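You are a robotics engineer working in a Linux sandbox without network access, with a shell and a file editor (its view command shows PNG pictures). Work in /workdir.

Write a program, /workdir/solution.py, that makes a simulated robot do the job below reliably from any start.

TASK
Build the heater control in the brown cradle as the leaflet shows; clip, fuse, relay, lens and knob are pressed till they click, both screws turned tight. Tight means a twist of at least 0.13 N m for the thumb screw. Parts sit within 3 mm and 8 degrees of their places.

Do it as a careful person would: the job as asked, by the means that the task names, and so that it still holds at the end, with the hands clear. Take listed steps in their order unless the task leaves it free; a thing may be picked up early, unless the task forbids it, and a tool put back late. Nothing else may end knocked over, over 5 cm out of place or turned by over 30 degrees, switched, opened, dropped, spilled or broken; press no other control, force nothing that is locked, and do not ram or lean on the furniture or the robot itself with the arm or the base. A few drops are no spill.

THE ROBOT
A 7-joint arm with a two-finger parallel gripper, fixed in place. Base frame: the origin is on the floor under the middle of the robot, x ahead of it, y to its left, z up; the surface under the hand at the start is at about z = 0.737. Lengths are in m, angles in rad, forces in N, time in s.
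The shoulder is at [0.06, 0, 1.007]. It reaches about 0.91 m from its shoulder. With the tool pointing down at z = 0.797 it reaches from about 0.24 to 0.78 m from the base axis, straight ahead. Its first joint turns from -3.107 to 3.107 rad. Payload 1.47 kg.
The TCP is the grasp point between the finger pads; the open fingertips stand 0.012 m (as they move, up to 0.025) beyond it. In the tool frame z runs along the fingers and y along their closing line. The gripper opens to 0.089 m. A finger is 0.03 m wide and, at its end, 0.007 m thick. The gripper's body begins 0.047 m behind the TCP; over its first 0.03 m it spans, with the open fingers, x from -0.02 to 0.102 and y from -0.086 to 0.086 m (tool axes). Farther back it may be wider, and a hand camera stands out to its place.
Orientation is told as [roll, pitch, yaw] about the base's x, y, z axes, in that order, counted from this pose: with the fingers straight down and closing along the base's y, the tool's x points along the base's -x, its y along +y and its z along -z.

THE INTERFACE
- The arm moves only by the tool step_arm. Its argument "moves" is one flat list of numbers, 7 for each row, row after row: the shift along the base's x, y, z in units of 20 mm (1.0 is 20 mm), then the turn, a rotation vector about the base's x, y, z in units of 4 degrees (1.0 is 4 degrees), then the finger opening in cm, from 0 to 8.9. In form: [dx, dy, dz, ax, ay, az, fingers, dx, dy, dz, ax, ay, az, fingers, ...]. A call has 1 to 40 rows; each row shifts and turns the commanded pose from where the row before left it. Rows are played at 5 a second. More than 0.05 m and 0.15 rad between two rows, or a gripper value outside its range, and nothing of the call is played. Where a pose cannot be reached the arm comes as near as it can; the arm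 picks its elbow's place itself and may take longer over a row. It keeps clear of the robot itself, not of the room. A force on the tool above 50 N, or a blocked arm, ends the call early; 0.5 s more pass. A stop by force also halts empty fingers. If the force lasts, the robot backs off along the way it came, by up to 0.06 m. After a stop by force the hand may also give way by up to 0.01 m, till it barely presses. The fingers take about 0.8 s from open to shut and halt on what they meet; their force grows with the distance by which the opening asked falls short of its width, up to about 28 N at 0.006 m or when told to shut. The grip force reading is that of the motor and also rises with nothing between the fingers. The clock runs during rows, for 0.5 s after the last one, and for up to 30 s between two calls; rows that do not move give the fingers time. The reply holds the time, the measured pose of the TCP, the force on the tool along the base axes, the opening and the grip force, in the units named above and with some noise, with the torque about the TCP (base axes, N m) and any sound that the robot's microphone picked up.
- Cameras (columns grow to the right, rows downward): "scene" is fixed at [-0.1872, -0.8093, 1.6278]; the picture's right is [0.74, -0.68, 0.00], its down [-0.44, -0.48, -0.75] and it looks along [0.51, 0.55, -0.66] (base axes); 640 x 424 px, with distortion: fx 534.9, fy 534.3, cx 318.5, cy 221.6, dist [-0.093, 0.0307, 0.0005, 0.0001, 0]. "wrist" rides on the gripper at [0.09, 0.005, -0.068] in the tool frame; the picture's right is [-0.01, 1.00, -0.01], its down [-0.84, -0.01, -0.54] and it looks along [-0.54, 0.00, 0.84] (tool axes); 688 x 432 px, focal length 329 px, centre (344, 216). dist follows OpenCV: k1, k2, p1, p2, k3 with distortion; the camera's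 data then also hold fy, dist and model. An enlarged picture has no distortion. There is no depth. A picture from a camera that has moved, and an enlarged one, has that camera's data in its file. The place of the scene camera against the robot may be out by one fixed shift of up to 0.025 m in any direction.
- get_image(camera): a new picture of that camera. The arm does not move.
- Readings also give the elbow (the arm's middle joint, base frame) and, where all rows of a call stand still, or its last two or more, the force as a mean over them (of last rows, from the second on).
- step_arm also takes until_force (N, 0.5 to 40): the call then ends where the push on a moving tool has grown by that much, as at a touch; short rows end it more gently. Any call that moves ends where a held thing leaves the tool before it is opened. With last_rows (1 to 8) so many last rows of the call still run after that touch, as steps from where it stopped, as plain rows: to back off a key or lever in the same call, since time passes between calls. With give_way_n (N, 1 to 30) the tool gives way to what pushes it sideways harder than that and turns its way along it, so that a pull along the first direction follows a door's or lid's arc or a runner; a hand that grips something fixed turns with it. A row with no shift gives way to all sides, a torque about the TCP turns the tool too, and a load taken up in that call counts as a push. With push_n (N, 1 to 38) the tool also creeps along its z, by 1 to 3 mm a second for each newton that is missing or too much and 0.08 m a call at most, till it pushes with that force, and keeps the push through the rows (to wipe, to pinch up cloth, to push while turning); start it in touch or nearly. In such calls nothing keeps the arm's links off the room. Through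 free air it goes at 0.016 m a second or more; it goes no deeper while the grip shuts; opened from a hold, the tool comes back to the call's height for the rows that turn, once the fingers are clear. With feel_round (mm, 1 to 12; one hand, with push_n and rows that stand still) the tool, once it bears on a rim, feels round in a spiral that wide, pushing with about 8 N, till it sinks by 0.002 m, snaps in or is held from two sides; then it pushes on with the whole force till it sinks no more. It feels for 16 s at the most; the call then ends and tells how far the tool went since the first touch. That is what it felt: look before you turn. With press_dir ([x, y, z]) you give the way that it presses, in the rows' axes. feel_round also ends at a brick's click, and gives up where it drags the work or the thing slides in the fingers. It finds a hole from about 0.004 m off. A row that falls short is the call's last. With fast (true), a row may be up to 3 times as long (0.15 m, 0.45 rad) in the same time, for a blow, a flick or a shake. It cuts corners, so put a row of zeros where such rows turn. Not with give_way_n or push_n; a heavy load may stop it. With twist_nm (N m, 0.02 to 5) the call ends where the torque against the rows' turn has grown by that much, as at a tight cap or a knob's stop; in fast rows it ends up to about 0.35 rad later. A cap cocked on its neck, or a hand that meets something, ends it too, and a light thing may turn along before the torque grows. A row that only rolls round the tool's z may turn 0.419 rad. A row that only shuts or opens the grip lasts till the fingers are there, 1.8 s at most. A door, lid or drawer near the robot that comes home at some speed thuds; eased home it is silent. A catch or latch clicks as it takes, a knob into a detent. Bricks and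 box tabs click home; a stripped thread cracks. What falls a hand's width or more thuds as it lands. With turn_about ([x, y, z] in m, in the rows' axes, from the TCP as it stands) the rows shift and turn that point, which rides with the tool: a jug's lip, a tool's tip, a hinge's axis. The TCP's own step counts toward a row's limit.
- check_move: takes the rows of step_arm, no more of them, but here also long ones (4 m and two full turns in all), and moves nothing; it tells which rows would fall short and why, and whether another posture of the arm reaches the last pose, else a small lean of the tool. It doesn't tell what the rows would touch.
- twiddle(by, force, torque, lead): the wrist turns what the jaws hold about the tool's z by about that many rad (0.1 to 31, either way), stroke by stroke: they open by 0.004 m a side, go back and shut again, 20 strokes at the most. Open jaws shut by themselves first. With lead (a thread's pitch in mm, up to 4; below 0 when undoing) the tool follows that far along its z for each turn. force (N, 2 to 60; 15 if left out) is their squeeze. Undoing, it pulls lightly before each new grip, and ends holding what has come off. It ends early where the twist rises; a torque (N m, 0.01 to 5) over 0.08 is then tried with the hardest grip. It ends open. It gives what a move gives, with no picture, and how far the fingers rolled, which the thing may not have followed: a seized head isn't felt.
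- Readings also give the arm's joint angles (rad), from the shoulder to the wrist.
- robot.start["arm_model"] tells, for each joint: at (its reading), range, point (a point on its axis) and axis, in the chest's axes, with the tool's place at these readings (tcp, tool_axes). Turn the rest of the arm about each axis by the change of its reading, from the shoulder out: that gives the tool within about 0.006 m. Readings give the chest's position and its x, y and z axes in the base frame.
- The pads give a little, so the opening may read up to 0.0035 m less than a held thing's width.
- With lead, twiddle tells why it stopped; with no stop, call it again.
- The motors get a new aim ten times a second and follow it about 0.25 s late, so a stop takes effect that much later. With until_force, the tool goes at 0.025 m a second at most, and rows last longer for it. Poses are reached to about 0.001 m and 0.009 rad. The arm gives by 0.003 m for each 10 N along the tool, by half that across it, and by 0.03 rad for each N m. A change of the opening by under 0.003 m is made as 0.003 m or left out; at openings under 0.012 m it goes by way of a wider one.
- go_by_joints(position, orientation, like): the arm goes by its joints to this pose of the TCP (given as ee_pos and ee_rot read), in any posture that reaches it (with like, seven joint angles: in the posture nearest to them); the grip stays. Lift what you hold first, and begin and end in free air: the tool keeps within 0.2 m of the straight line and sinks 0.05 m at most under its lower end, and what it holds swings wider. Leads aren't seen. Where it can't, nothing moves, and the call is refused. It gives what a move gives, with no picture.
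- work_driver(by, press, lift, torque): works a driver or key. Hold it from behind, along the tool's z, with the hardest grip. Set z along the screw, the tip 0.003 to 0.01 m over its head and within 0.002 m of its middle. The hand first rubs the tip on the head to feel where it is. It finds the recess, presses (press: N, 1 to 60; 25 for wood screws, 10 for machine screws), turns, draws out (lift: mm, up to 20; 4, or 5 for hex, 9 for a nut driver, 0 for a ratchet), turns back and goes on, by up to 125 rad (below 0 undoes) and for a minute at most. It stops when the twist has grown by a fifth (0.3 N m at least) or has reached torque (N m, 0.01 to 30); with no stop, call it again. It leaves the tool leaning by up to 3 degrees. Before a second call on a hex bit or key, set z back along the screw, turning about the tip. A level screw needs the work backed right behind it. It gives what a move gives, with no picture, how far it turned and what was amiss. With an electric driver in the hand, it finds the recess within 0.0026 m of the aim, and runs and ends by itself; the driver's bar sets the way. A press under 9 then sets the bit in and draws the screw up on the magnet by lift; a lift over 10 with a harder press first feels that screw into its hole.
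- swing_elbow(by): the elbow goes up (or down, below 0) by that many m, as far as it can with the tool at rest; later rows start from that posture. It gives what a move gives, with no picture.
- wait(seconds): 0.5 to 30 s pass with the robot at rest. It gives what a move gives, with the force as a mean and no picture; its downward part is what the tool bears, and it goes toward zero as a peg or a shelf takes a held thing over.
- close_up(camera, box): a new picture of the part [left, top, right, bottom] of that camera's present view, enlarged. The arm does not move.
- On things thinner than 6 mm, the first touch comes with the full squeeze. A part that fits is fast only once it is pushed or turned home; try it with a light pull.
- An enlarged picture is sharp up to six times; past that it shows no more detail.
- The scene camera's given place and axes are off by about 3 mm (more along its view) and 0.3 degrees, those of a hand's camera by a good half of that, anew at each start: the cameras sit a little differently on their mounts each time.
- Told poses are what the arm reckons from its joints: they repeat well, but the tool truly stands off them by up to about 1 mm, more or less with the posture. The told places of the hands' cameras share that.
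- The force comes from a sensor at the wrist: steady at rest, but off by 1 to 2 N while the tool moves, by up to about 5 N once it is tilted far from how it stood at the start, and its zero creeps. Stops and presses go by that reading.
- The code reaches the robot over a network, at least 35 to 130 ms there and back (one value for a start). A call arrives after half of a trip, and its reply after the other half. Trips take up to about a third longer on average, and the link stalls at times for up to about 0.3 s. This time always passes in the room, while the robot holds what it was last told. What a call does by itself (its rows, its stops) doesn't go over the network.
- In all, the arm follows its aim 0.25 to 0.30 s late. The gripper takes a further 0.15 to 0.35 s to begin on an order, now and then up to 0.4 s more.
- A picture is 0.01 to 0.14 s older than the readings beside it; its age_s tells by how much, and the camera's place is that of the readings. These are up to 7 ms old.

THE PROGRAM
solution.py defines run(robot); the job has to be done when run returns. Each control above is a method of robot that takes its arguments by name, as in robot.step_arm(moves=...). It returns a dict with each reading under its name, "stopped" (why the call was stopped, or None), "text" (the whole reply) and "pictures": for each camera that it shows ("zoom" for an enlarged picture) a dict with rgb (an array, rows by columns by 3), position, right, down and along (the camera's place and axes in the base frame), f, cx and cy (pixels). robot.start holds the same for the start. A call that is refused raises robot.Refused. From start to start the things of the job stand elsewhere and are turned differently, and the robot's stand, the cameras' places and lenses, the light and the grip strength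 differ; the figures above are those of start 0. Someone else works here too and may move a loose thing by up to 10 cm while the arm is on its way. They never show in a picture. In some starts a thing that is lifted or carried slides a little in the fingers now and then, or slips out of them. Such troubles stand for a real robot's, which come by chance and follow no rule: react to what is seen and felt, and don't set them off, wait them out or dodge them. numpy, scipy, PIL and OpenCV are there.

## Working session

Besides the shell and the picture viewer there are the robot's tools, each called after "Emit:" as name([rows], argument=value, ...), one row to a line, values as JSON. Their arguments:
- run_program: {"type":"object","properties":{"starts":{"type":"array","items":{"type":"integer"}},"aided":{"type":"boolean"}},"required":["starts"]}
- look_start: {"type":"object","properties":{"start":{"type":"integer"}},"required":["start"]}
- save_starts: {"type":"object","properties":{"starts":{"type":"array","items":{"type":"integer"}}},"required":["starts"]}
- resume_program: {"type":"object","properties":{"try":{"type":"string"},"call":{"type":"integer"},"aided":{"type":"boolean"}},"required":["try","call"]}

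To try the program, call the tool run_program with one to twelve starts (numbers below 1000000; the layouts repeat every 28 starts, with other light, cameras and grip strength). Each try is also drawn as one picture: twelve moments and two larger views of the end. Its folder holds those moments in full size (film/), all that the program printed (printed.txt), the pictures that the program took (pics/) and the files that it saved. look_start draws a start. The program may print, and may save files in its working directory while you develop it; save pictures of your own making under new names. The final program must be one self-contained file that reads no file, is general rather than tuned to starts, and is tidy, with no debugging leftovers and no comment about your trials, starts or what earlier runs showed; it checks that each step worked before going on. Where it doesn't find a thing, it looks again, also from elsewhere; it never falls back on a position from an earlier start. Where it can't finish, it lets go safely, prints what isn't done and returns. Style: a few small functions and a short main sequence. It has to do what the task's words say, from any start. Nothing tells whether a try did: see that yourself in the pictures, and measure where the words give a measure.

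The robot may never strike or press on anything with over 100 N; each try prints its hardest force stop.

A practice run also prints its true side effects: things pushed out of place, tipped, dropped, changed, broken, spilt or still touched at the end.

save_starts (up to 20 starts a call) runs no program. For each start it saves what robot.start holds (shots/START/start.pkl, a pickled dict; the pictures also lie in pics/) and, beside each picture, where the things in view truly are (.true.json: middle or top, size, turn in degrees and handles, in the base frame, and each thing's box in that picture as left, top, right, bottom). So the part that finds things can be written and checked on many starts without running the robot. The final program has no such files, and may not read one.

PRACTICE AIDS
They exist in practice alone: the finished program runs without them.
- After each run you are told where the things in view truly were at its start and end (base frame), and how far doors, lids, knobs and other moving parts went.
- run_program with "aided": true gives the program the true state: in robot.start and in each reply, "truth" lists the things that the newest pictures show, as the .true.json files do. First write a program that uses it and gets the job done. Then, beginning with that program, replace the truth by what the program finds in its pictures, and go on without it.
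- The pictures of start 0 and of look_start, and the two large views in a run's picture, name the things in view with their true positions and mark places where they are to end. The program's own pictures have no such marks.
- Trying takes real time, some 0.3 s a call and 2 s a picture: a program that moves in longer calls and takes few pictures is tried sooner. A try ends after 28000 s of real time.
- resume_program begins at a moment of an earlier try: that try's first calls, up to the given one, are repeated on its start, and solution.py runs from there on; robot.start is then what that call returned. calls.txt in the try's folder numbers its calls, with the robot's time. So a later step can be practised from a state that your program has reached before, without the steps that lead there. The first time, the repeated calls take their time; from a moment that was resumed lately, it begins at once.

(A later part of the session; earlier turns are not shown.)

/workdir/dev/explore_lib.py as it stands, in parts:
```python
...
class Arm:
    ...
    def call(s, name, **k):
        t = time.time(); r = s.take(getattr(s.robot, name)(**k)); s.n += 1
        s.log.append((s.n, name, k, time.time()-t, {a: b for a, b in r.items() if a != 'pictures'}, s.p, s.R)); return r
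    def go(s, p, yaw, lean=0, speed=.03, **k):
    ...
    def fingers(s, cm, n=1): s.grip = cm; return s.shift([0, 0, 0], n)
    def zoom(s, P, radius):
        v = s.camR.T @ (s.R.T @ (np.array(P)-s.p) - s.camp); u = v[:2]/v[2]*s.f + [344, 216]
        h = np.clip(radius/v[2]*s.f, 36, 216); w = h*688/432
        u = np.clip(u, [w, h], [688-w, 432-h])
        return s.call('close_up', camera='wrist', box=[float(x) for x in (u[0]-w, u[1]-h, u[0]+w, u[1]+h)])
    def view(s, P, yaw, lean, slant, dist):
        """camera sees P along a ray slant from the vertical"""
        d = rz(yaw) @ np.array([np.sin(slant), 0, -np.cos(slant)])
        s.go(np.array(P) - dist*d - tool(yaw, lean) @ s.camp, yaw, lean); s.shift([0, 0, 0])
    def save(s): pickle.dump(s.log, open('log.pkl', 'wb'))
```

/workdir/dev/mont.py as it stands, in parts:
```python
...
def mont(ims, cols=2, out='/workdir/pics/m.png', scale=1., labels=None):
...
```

View /workdir/pics/m.png

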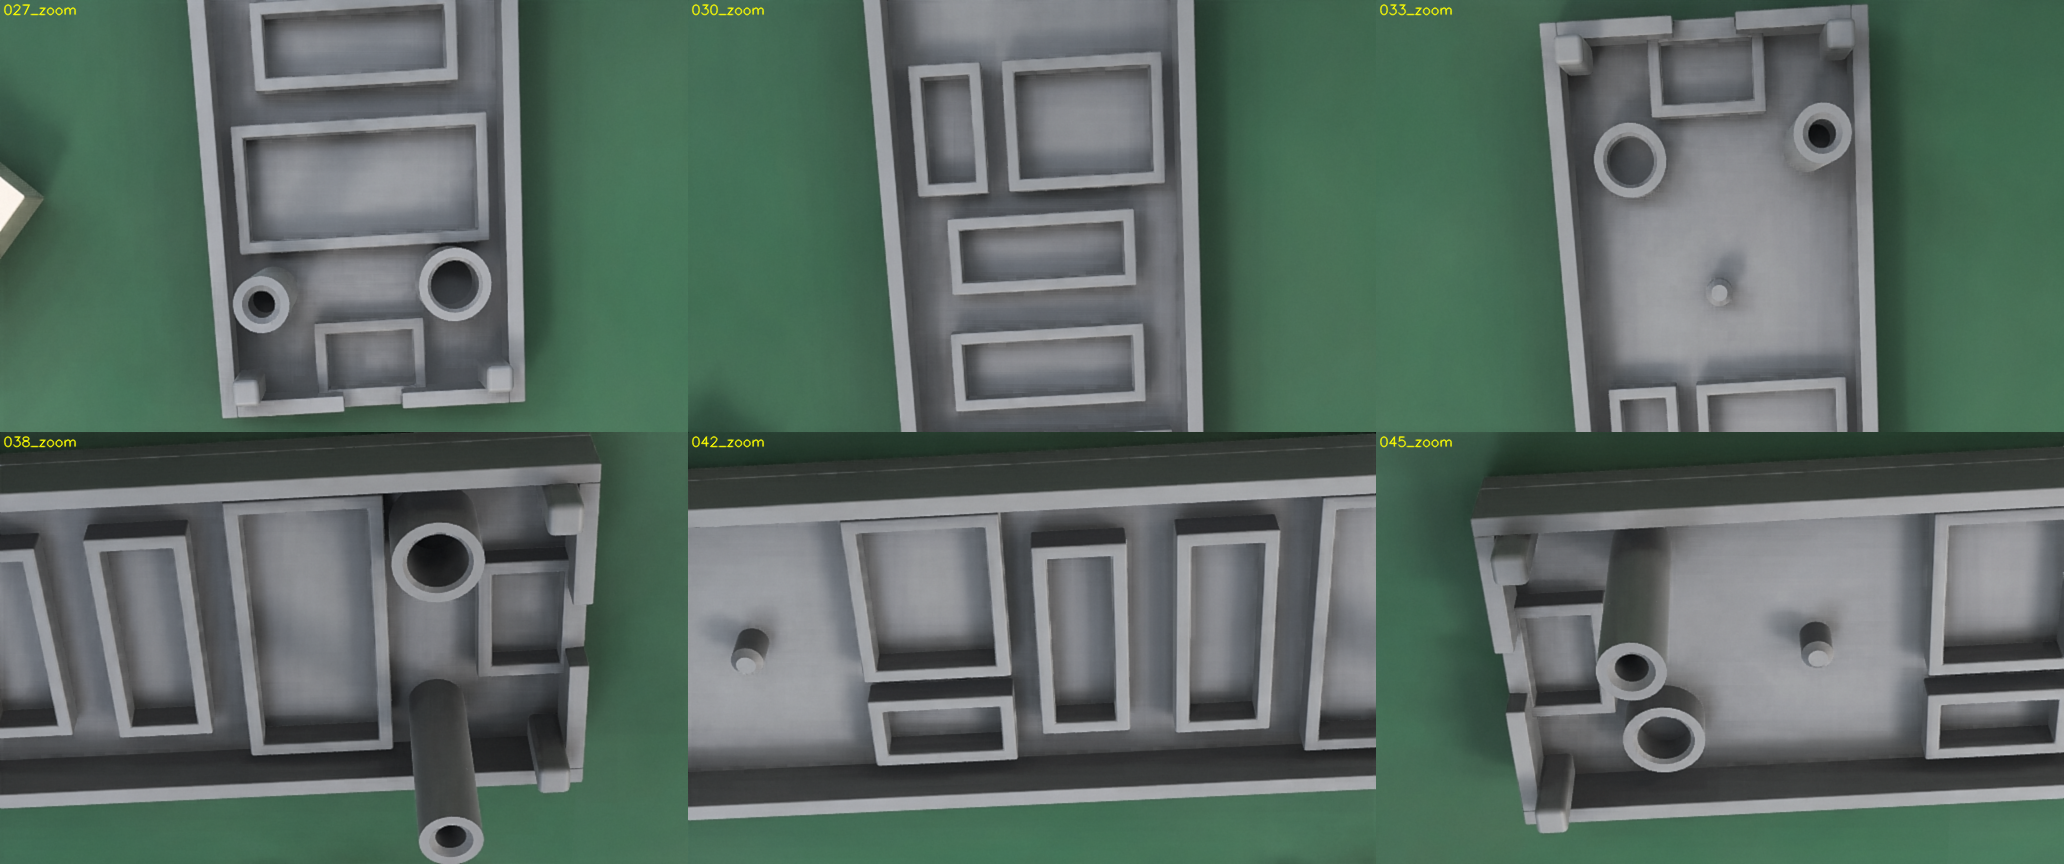

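Emit:
run_program(starts=[0])

```text
start 0: the program ran to its end; ended at 208 s after 253 calls; force stops 0; side effects: none; picture: runs/006_start0/film.png
truly, at the start (base frame, m): grey chassis middle [0.594, 0.215, 0.755], turned 2.0 degrees; ceramic terminal block middle [0.528, 0.296, 0.743], turned 50.0 degrees; brass terminal middle [0.305, -0.435, 0.748], turned -151.0 degrees; brass terminal middle [0.354, 0.001, 0.748], turned 111.0 degrees; brass terminal middle [0.509, -0.196, 0.741], turned 174.0 degrees; bimetal cut-out middle [0.416, 0.068, 0.746], turned -142.0 degrees; yellow capacitor middle [0.404, 0.164, 0.746], turned -98.0 degrees; cord grommet middle [0.426, 0.311, 0.746], turned -35.0 degrees; cord grommet middle [0.643, 0.006, 0.746], turned 21.0 degrees; neon lamp middle [0.259, -0.347, 0.75], turned -47.0 degrees; white cam spindle middle [0.367, 0.075, 0.763], turned -58.0 degrees; green reset plunger middle [0.395, -0.341, 0.766], turned -94.0 degrees; cream cover middle [0.6, -0.2, 0.751], turned 90.0 degrees; copper saddle clip middle [0.331, -0.146, 0.743], turned 158.0 degrees; red fuse carrier middle [0.31, 0.038, 0.742], turned -134.0 degrees; blue relay middle [0.581, 0.011, 0.746], turned -11.0 degrees
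truly, at the end (base frame, m): grey chassis middle [0.594, 0.215, 0.755], turned 2.0 degrees; ceramic terminal block middle [0.528, 0.296, 0.743], turned 50.0 degrees; brass terminal middle [0.305, -0.435, 0.748], turned -151.0 degrees; brass terminal middle [0.354, 0.001, 0.748], turned 111.0 degrees; brass terminal middle [0.509, -0.196, 0.741], turned 174.0 degrees; bimetal cut-out middle [0.416, 0.068, 0.746], turned -142.0 degrees; yellow capacitor middle [0.404, 0.164, 0.746], turned -98.0 degrees; cord grommet middle [0.426, 0.311, 0.746], turned -35.0 degrees; cord grommet middle [0.643, 0.006, 0.746], turned 21.0 degrees; neon lamp middle [0.259, -0.347, 0.75], turned -47.0 degrees; white cam spindle middle [0.367, 0.075, 0.763], turned -58.0 degrees; green reset plunger middle [0.395, -0.341, 0.766], turned -94.0 degrees; cream cover middle [0.6, -0.2, 0.751], turned 90.0 degrees; copper saddle clip middle [0.331, -0.146, 0.743], turned 158.0 degrees; red fuse carrier middle [0.31, 0.038, 0.742], turned -134.0 degrees; thumb screw middle [0.555, -0.366, 0.746], turned 88.0 degrees
```

```bash
cd /workdir && python3 -c "import matplotlib" ; python3 - <<'EOF'
import pickle, numpy as np, cv2
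L=pickle.load(open('runs/006_start0/log.pkl','rb'))
c=np.cumsum([np.array(l[2]['moves']).reshape(-1,7).sum(0)[:6] for l in L[1:]],0)*np.r_[[20]*3,[69.8]*3]
from scipy.spatial.transform import Rotation as Rot
m=np.array([[*(1000*(l[5]-[.45,-.1,.85])),*(1000*Rot.from_matrix(l[6]@np.diag([1,-1,-1])).as_rotvec())] for l in L[1:]])
im=np.full((900,1300,3),255,np.uint8)
for k in range(6):
    sc=15 if k<3 else 2
    cv2.line(im,(0,k*150+100),(1300,k*150+100),(200,200,200))
    for v,col in ((c,(255,0,0)),(m,(0,0,255))):
        vv=v[:,k].copy(); vv[192::2]=vv[193::2]
        cv2.polylines(im,[np.int32(np.c_[np.arange(len(v))*5,k*150+100-vv*sc])],False,col)
cv2.imwrite('pics/m.png',im)
print((m-c)[192:].std(0))
EOF
```

```text
[0.29000501 0.25802546 0.28018159 0.80476339 0.7763739  0.71630803]Traceback (most recent call last):
  File "<string>", line 1, in <module>
    import matplotlib
ModuleNotFoundError: No module named 'matplotlib'
```

View /workdir/pics/m.png

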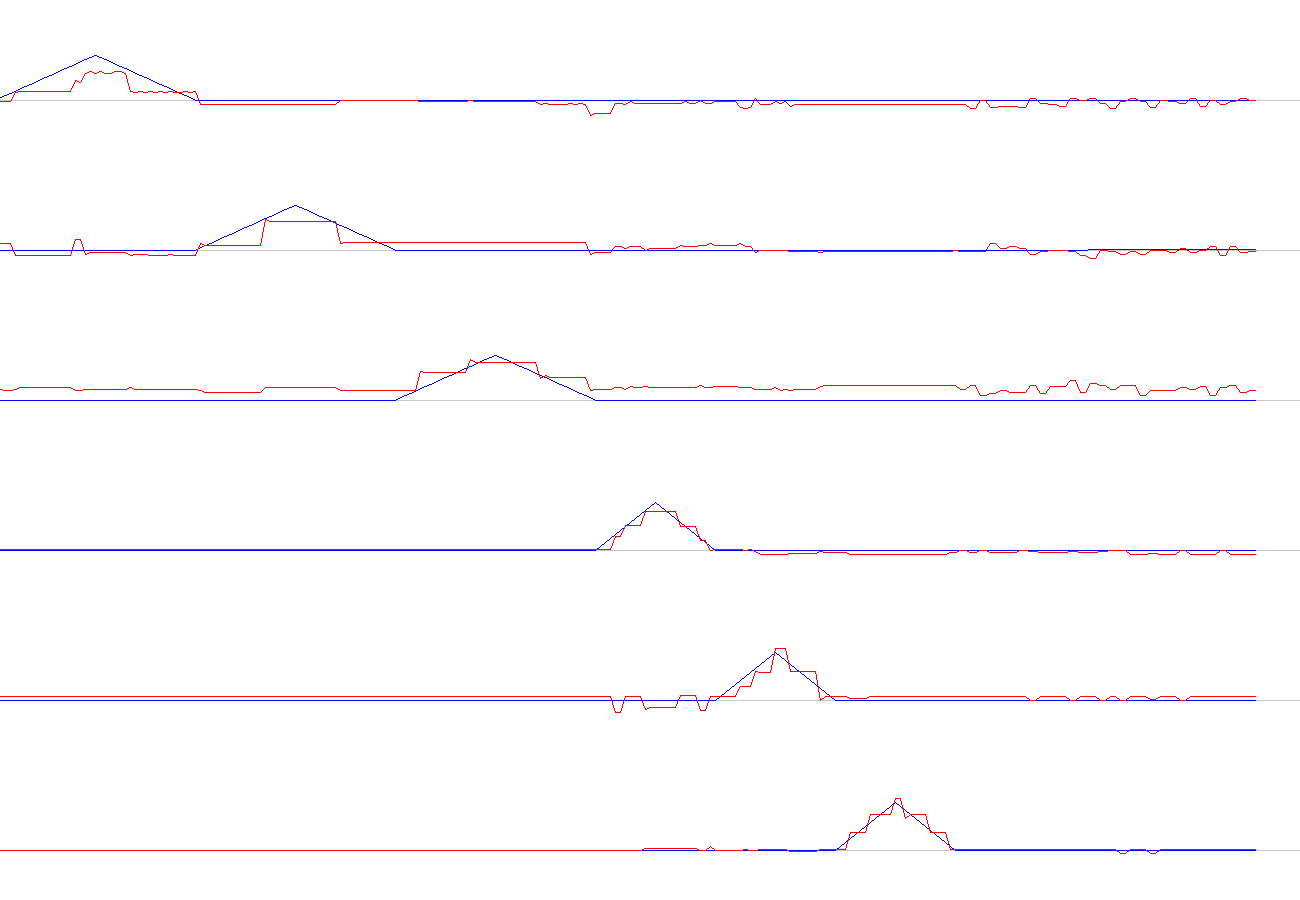

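```bash
cd /workdir && cat dev/explore_lib.py > solution.py; cat >> solution.py <<'EOF'
def hit(pic,u,v,z):
    d=pic['right']*(u-pic['cx'])/pic['f']+pic['down']*(v-pic['cy'])/pic['f']+pic['along']
    return pic['position']+d*(z-pic['position'][2])/d[2]
def run(robot):
    a = Arm(robot); D=np.radians
    W=robot.start['pictures']['wrist']; S=robot.start['pictures']['scene']
    T=dict(cradle=(hit(W,381,145,.745),.09),cradleA=(hit(W,480,145,.745),.05),cradleB=(hit(W,280,145,.745),.05),lens=(hit(W,192,111,.744),.02),screw=([.555,-.366,.746],.02),screw2=(hit(W,224,199,.746),.02),
      plunger=([.395,-.341,.766],.03),rack=(hit(S,372,322,.755),.09),lamp=([.259,-.347,.75],.02),terminal=([.305,-.435,.748],.02),clip=([.331,-.146,.743],.02),terminalL=([.509,-.196,.741],.02),
      cover=([.6,-.2,.751],.1),coverA=([.6,-.13,.751],.045),coverB=([.6,-.27,.751],.045),relay=([.581,.011,.746],.02),cutout=([.416,.068,.746],.02),fuse=([.31,.038,.742],.02),spindle=([.367,.075,.763],.03),cap=([.404,.164,.746],.02),
      knob=(hit(S,237,185,.745),.035),grommet=([.426,.311,.746],.02),block=([.528,.296,.743],.025),chassis=([.594,.215,.755],.1),chassisA=([.53,.213,.75],.045),chassisB=([.655,.217,.75],.045))
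    out={}
    a.go([.4,-.1,1.0], D(90))
    for w in (8.9,6,4,2,1,0,8.9):
        a.fingers(w,2); out['finger',w]=(a.call('get_image',camera='wrist')['pictures']['wrist'],a.p,a.R,a.r['grip_width'])
        out['fingerz',w]=(a.zoom(a.p+[0,0,-.01],.022+w*.002)['pictures']['zoom'],a.p,a.R,a.r['grip_width'])
    for k,(yaw,slant) in enumerate(((70,45),(180,15),(-70,45))):
        for n,(P,rad) in list(T.items())[::1 if k!=1 else -1]:
            az=np.arctan2(P[1],P[0]-.06)
            a.view(P,az+D(yaw),0,D(slant),.22 if rad<.06 else .3)
            out[n,k]=(a.zoom(P,rad)['pictures']['zoom'],a.p,a.R,np.array(P),a.q)
    pickle.dump(out,open('views.pkl','wb'))
    a.save()
EOF
```

```text
(no output)
```

Emit:
run_program(starts=[0])

```text
start 0: the program ran to its end; ended at 215 s after 256 calls; force stops 0; side effects: none; picture: runs/007_start0/film.png
truly, at the start (base frame, m): grey chassis middle [0.594, 0.215, 0.755], turned 2.0 degrees; ceramic terminal block middle [0.528, 0.296, 0.743], turned 50.0 degrees; brass terminal middle [0.305, -0.435, 0.748], turned -151.0 degrees; brass terminal middle [0.354, 0.001, 0.748], turned 111.0 degrees; brass terminal middle [0.509, -0.196, 0.741], turned 174.0 degrees; bimetal cut-out middle [0.416, 0.068, 0.746], turned -142.0 degrees; yellow capacitor middle [0.404, 0.164, 0.746], turned -98.0 degrees; cord grommet middle [0.426, 0.311, 0.746], turned -35.0 degrees; cord grommet middle [0.643, 0.006, 0.746], turned 21.0 degrees; neon lamp middle [0.259, -0.347, 0.75], turned -47.0 degrees; white cam spindle middle [0.367, 0.075, 0.763], turned -58.0 degrees; green reset plunger middle [0.395, -0.341, 0.766], turned -94.0 degrees; cream cover middle [0.6, -0.2, 0.751], turned 90.0 degrees;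 copper saddle clip middle [0.331, -0.146, 0.743], turned 158.0 degrees; red fuse carrier middle [0.31, 0.038, 0.742], turned -134.0 degrees; blue relay middle [0.581, 0.011, 0.746], turned -11.0 degrees
truly, at the end (base frame, m): grey chassis middle [0.594, 0.215, 0.755], turned 2.0 degrees; ceramic terminal block middle [0.528, 0.296, 0.743], turned 50.0 degrees; brass terminal middle [0.305, -0.435, 0.748], turned -151.0 degrees; brass terminal middle [0.354, 0.001, 0.748], turned 111.0 degrees; bimetal cut-out middle [0.416, 0.068, 0.746], turned -142.0 degrees; yellow capacitor middle [0.404, 0.164, 0.746], turned -98.0 degrees; cord grommet middle [0.426, 0.311, 0.746], turned -35.0 degrees; cord grommet middle [0.643, 0.006, 0.746], turned 21.0 degrees; neon lamp middle [0.259, -0.347, 0.75], turned -47.0 degrees; white cam spindle middle [0.367, 0.075, 0.763], turned -58.0 degrees; green reset plunger middle [0.395, -0.341, 0.766], turned -94.0 degrees; cream cover middle [0.6, -0.2, 0.751], turned 90.0 degrees; copper saddle clip middle [0.331, -0.146, 0.743], turned 158.0 degrees; red fuse carrier middle [0.31, 0.038, 0.742], turned -134.0 degrees; blue relay middle [0.581, 0.011, 0.746], turned -11.0 degrees; thumb screw middle [0.555, -0.366, 0.746], turned 88.0 degrees
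```

```bash
cd /workdir && python3 - <<'EOF'
import pickle, numpy as np, cv2, sys
sys.path.insert(0,'dev'); from mont import mont
V=pickle.load(open('runs/007_start0/views.pkl','rb'))
ks=[(n,k) for n in 'lens screw plunger lamp terminal clip terminalL relay cutout fuse spindle cap knob grommet block screw2'.split() for k in range(3)]
mont([V[k][0]['rgb'][::-1,::-1,::-1][:,128:560] for k in ks[:24]],6,scale=.7,labels=ks[:24])
mont([V[k][0]['rgb'][::-1,::-1,::-1][:,128:560] for k in ks[24:]],6,scale=.7,labels=ks[24:],out='pics/m2.png')
EOF
```

```text
(no output)
```

View /workdir/pics/m.png

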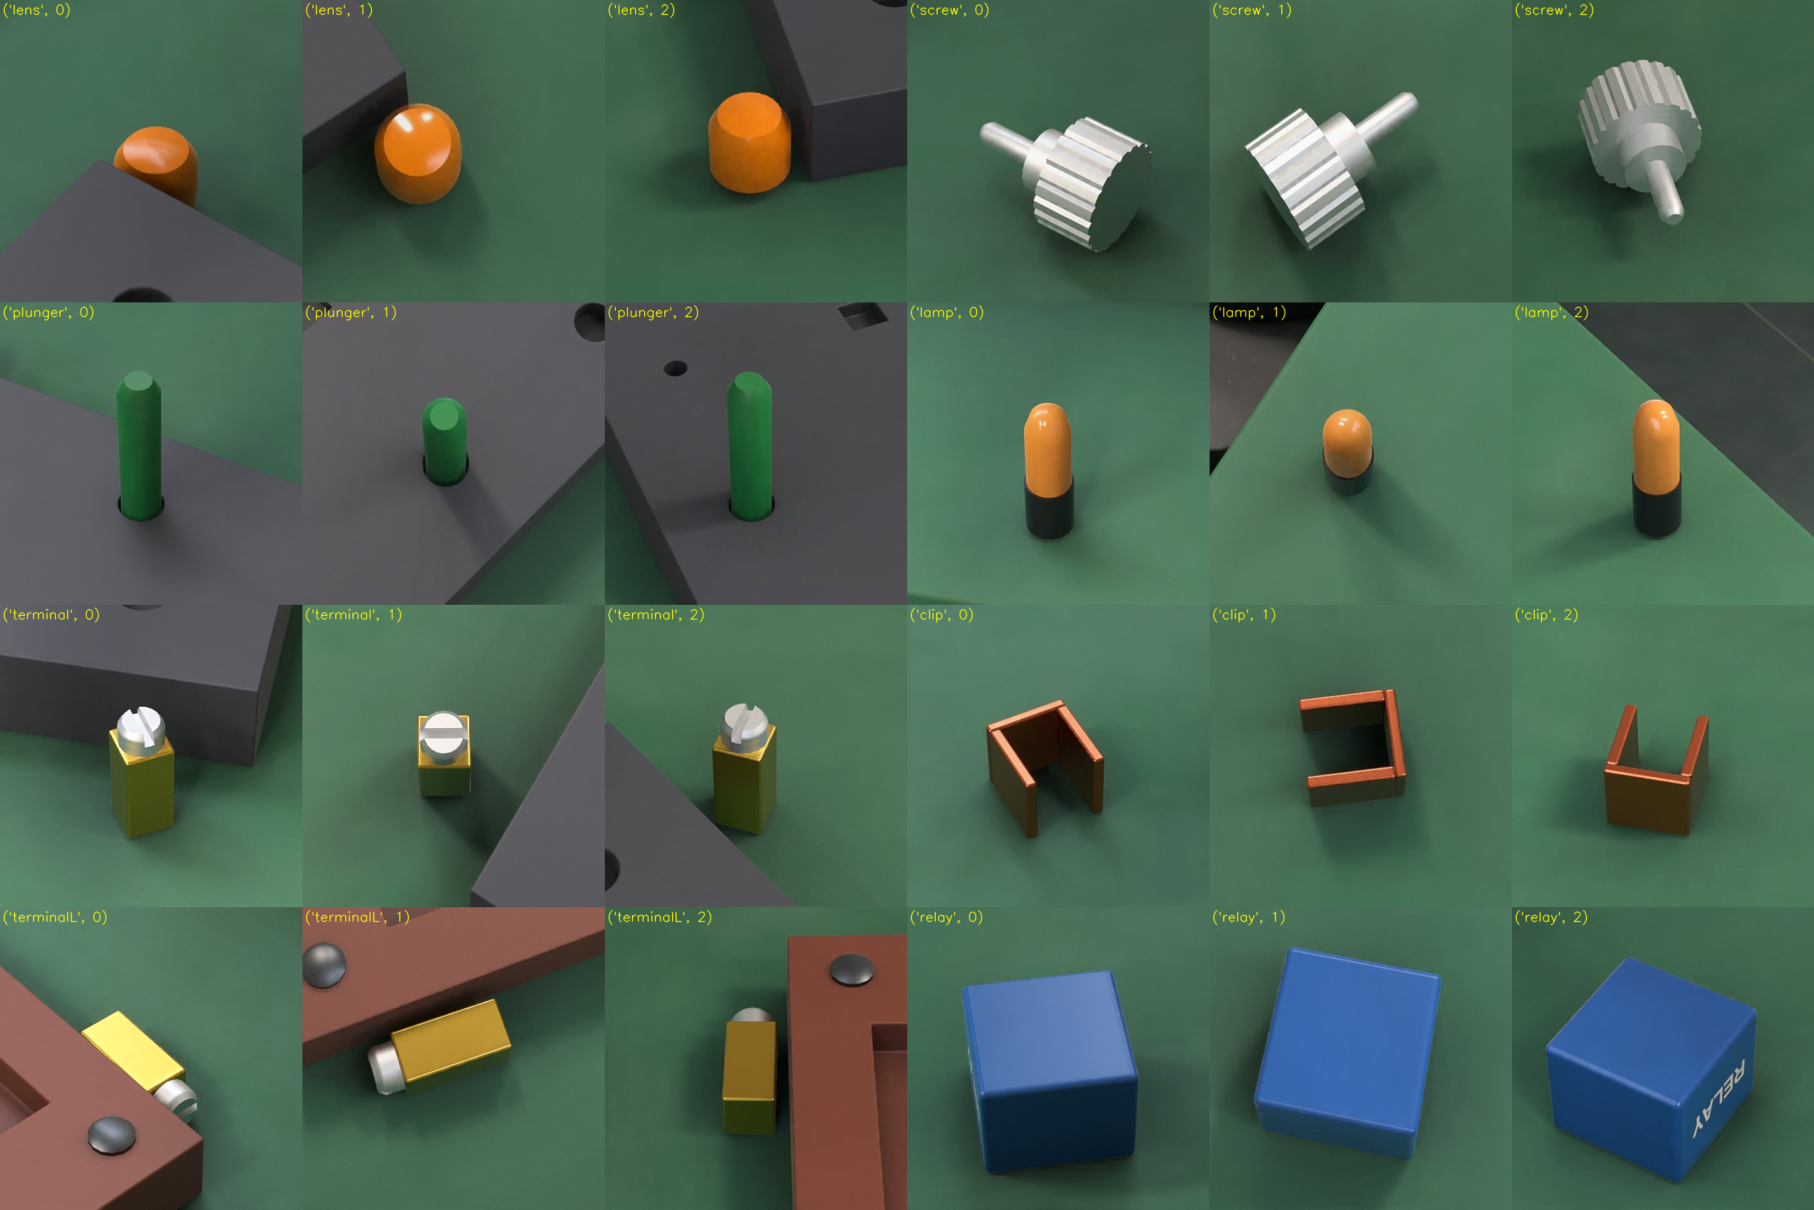

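View /workdir/pics/m2.png

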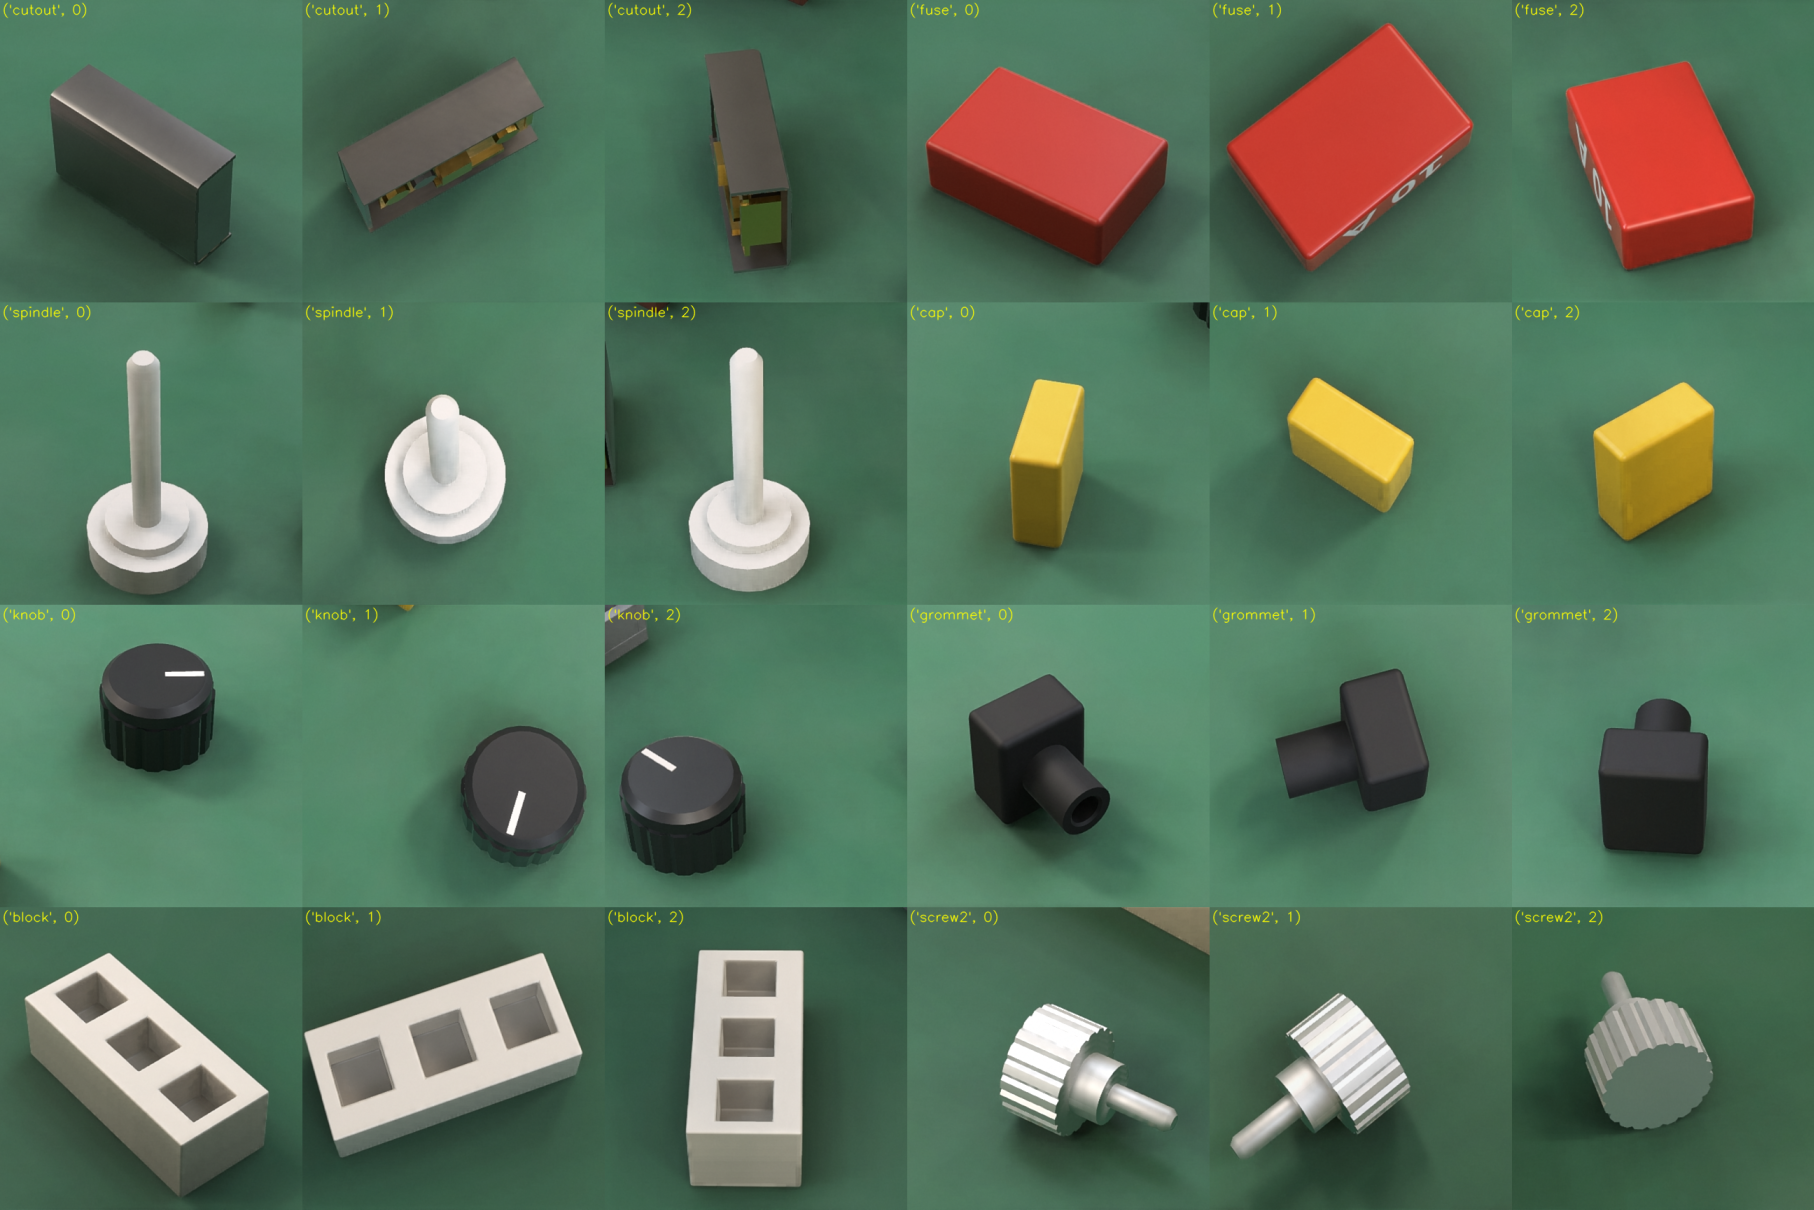

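```bash
cd /workdir && python3 - <<'EOF'
import pickle, numpy as np, cv2, sys
sys.path.insert(0,'dev'); from mont import mont
V=pickle.load(open('runs/007_start0/views.pkl','rb'))
ks=[('cradle',1),('cradleA',0),('cradleB',1),('rack',1),('rack',2),('cover',1),('coverA',2),('coverB',0),('chassis',0),('finger',8.9),('finger',4),('finger',0),('fingerz',4),('fingerz',1),('fingerz',0)]
mont([V[k][0]['rgb'][:,:,::-1] for k in ks],3,scale=.8,labels=ks)
print([(k,v[3]) for k,v in V.items() if k[0]=='finger'])
EOF
```

```text
[(('finger', 8.9), 0.0883), (('finger', 6), 0.0602), (('finger', 4), 0.04), (('finger', 2), 0.0198), (('finger', 1), 0.0099), (('finger', 0), 0.0)]
```

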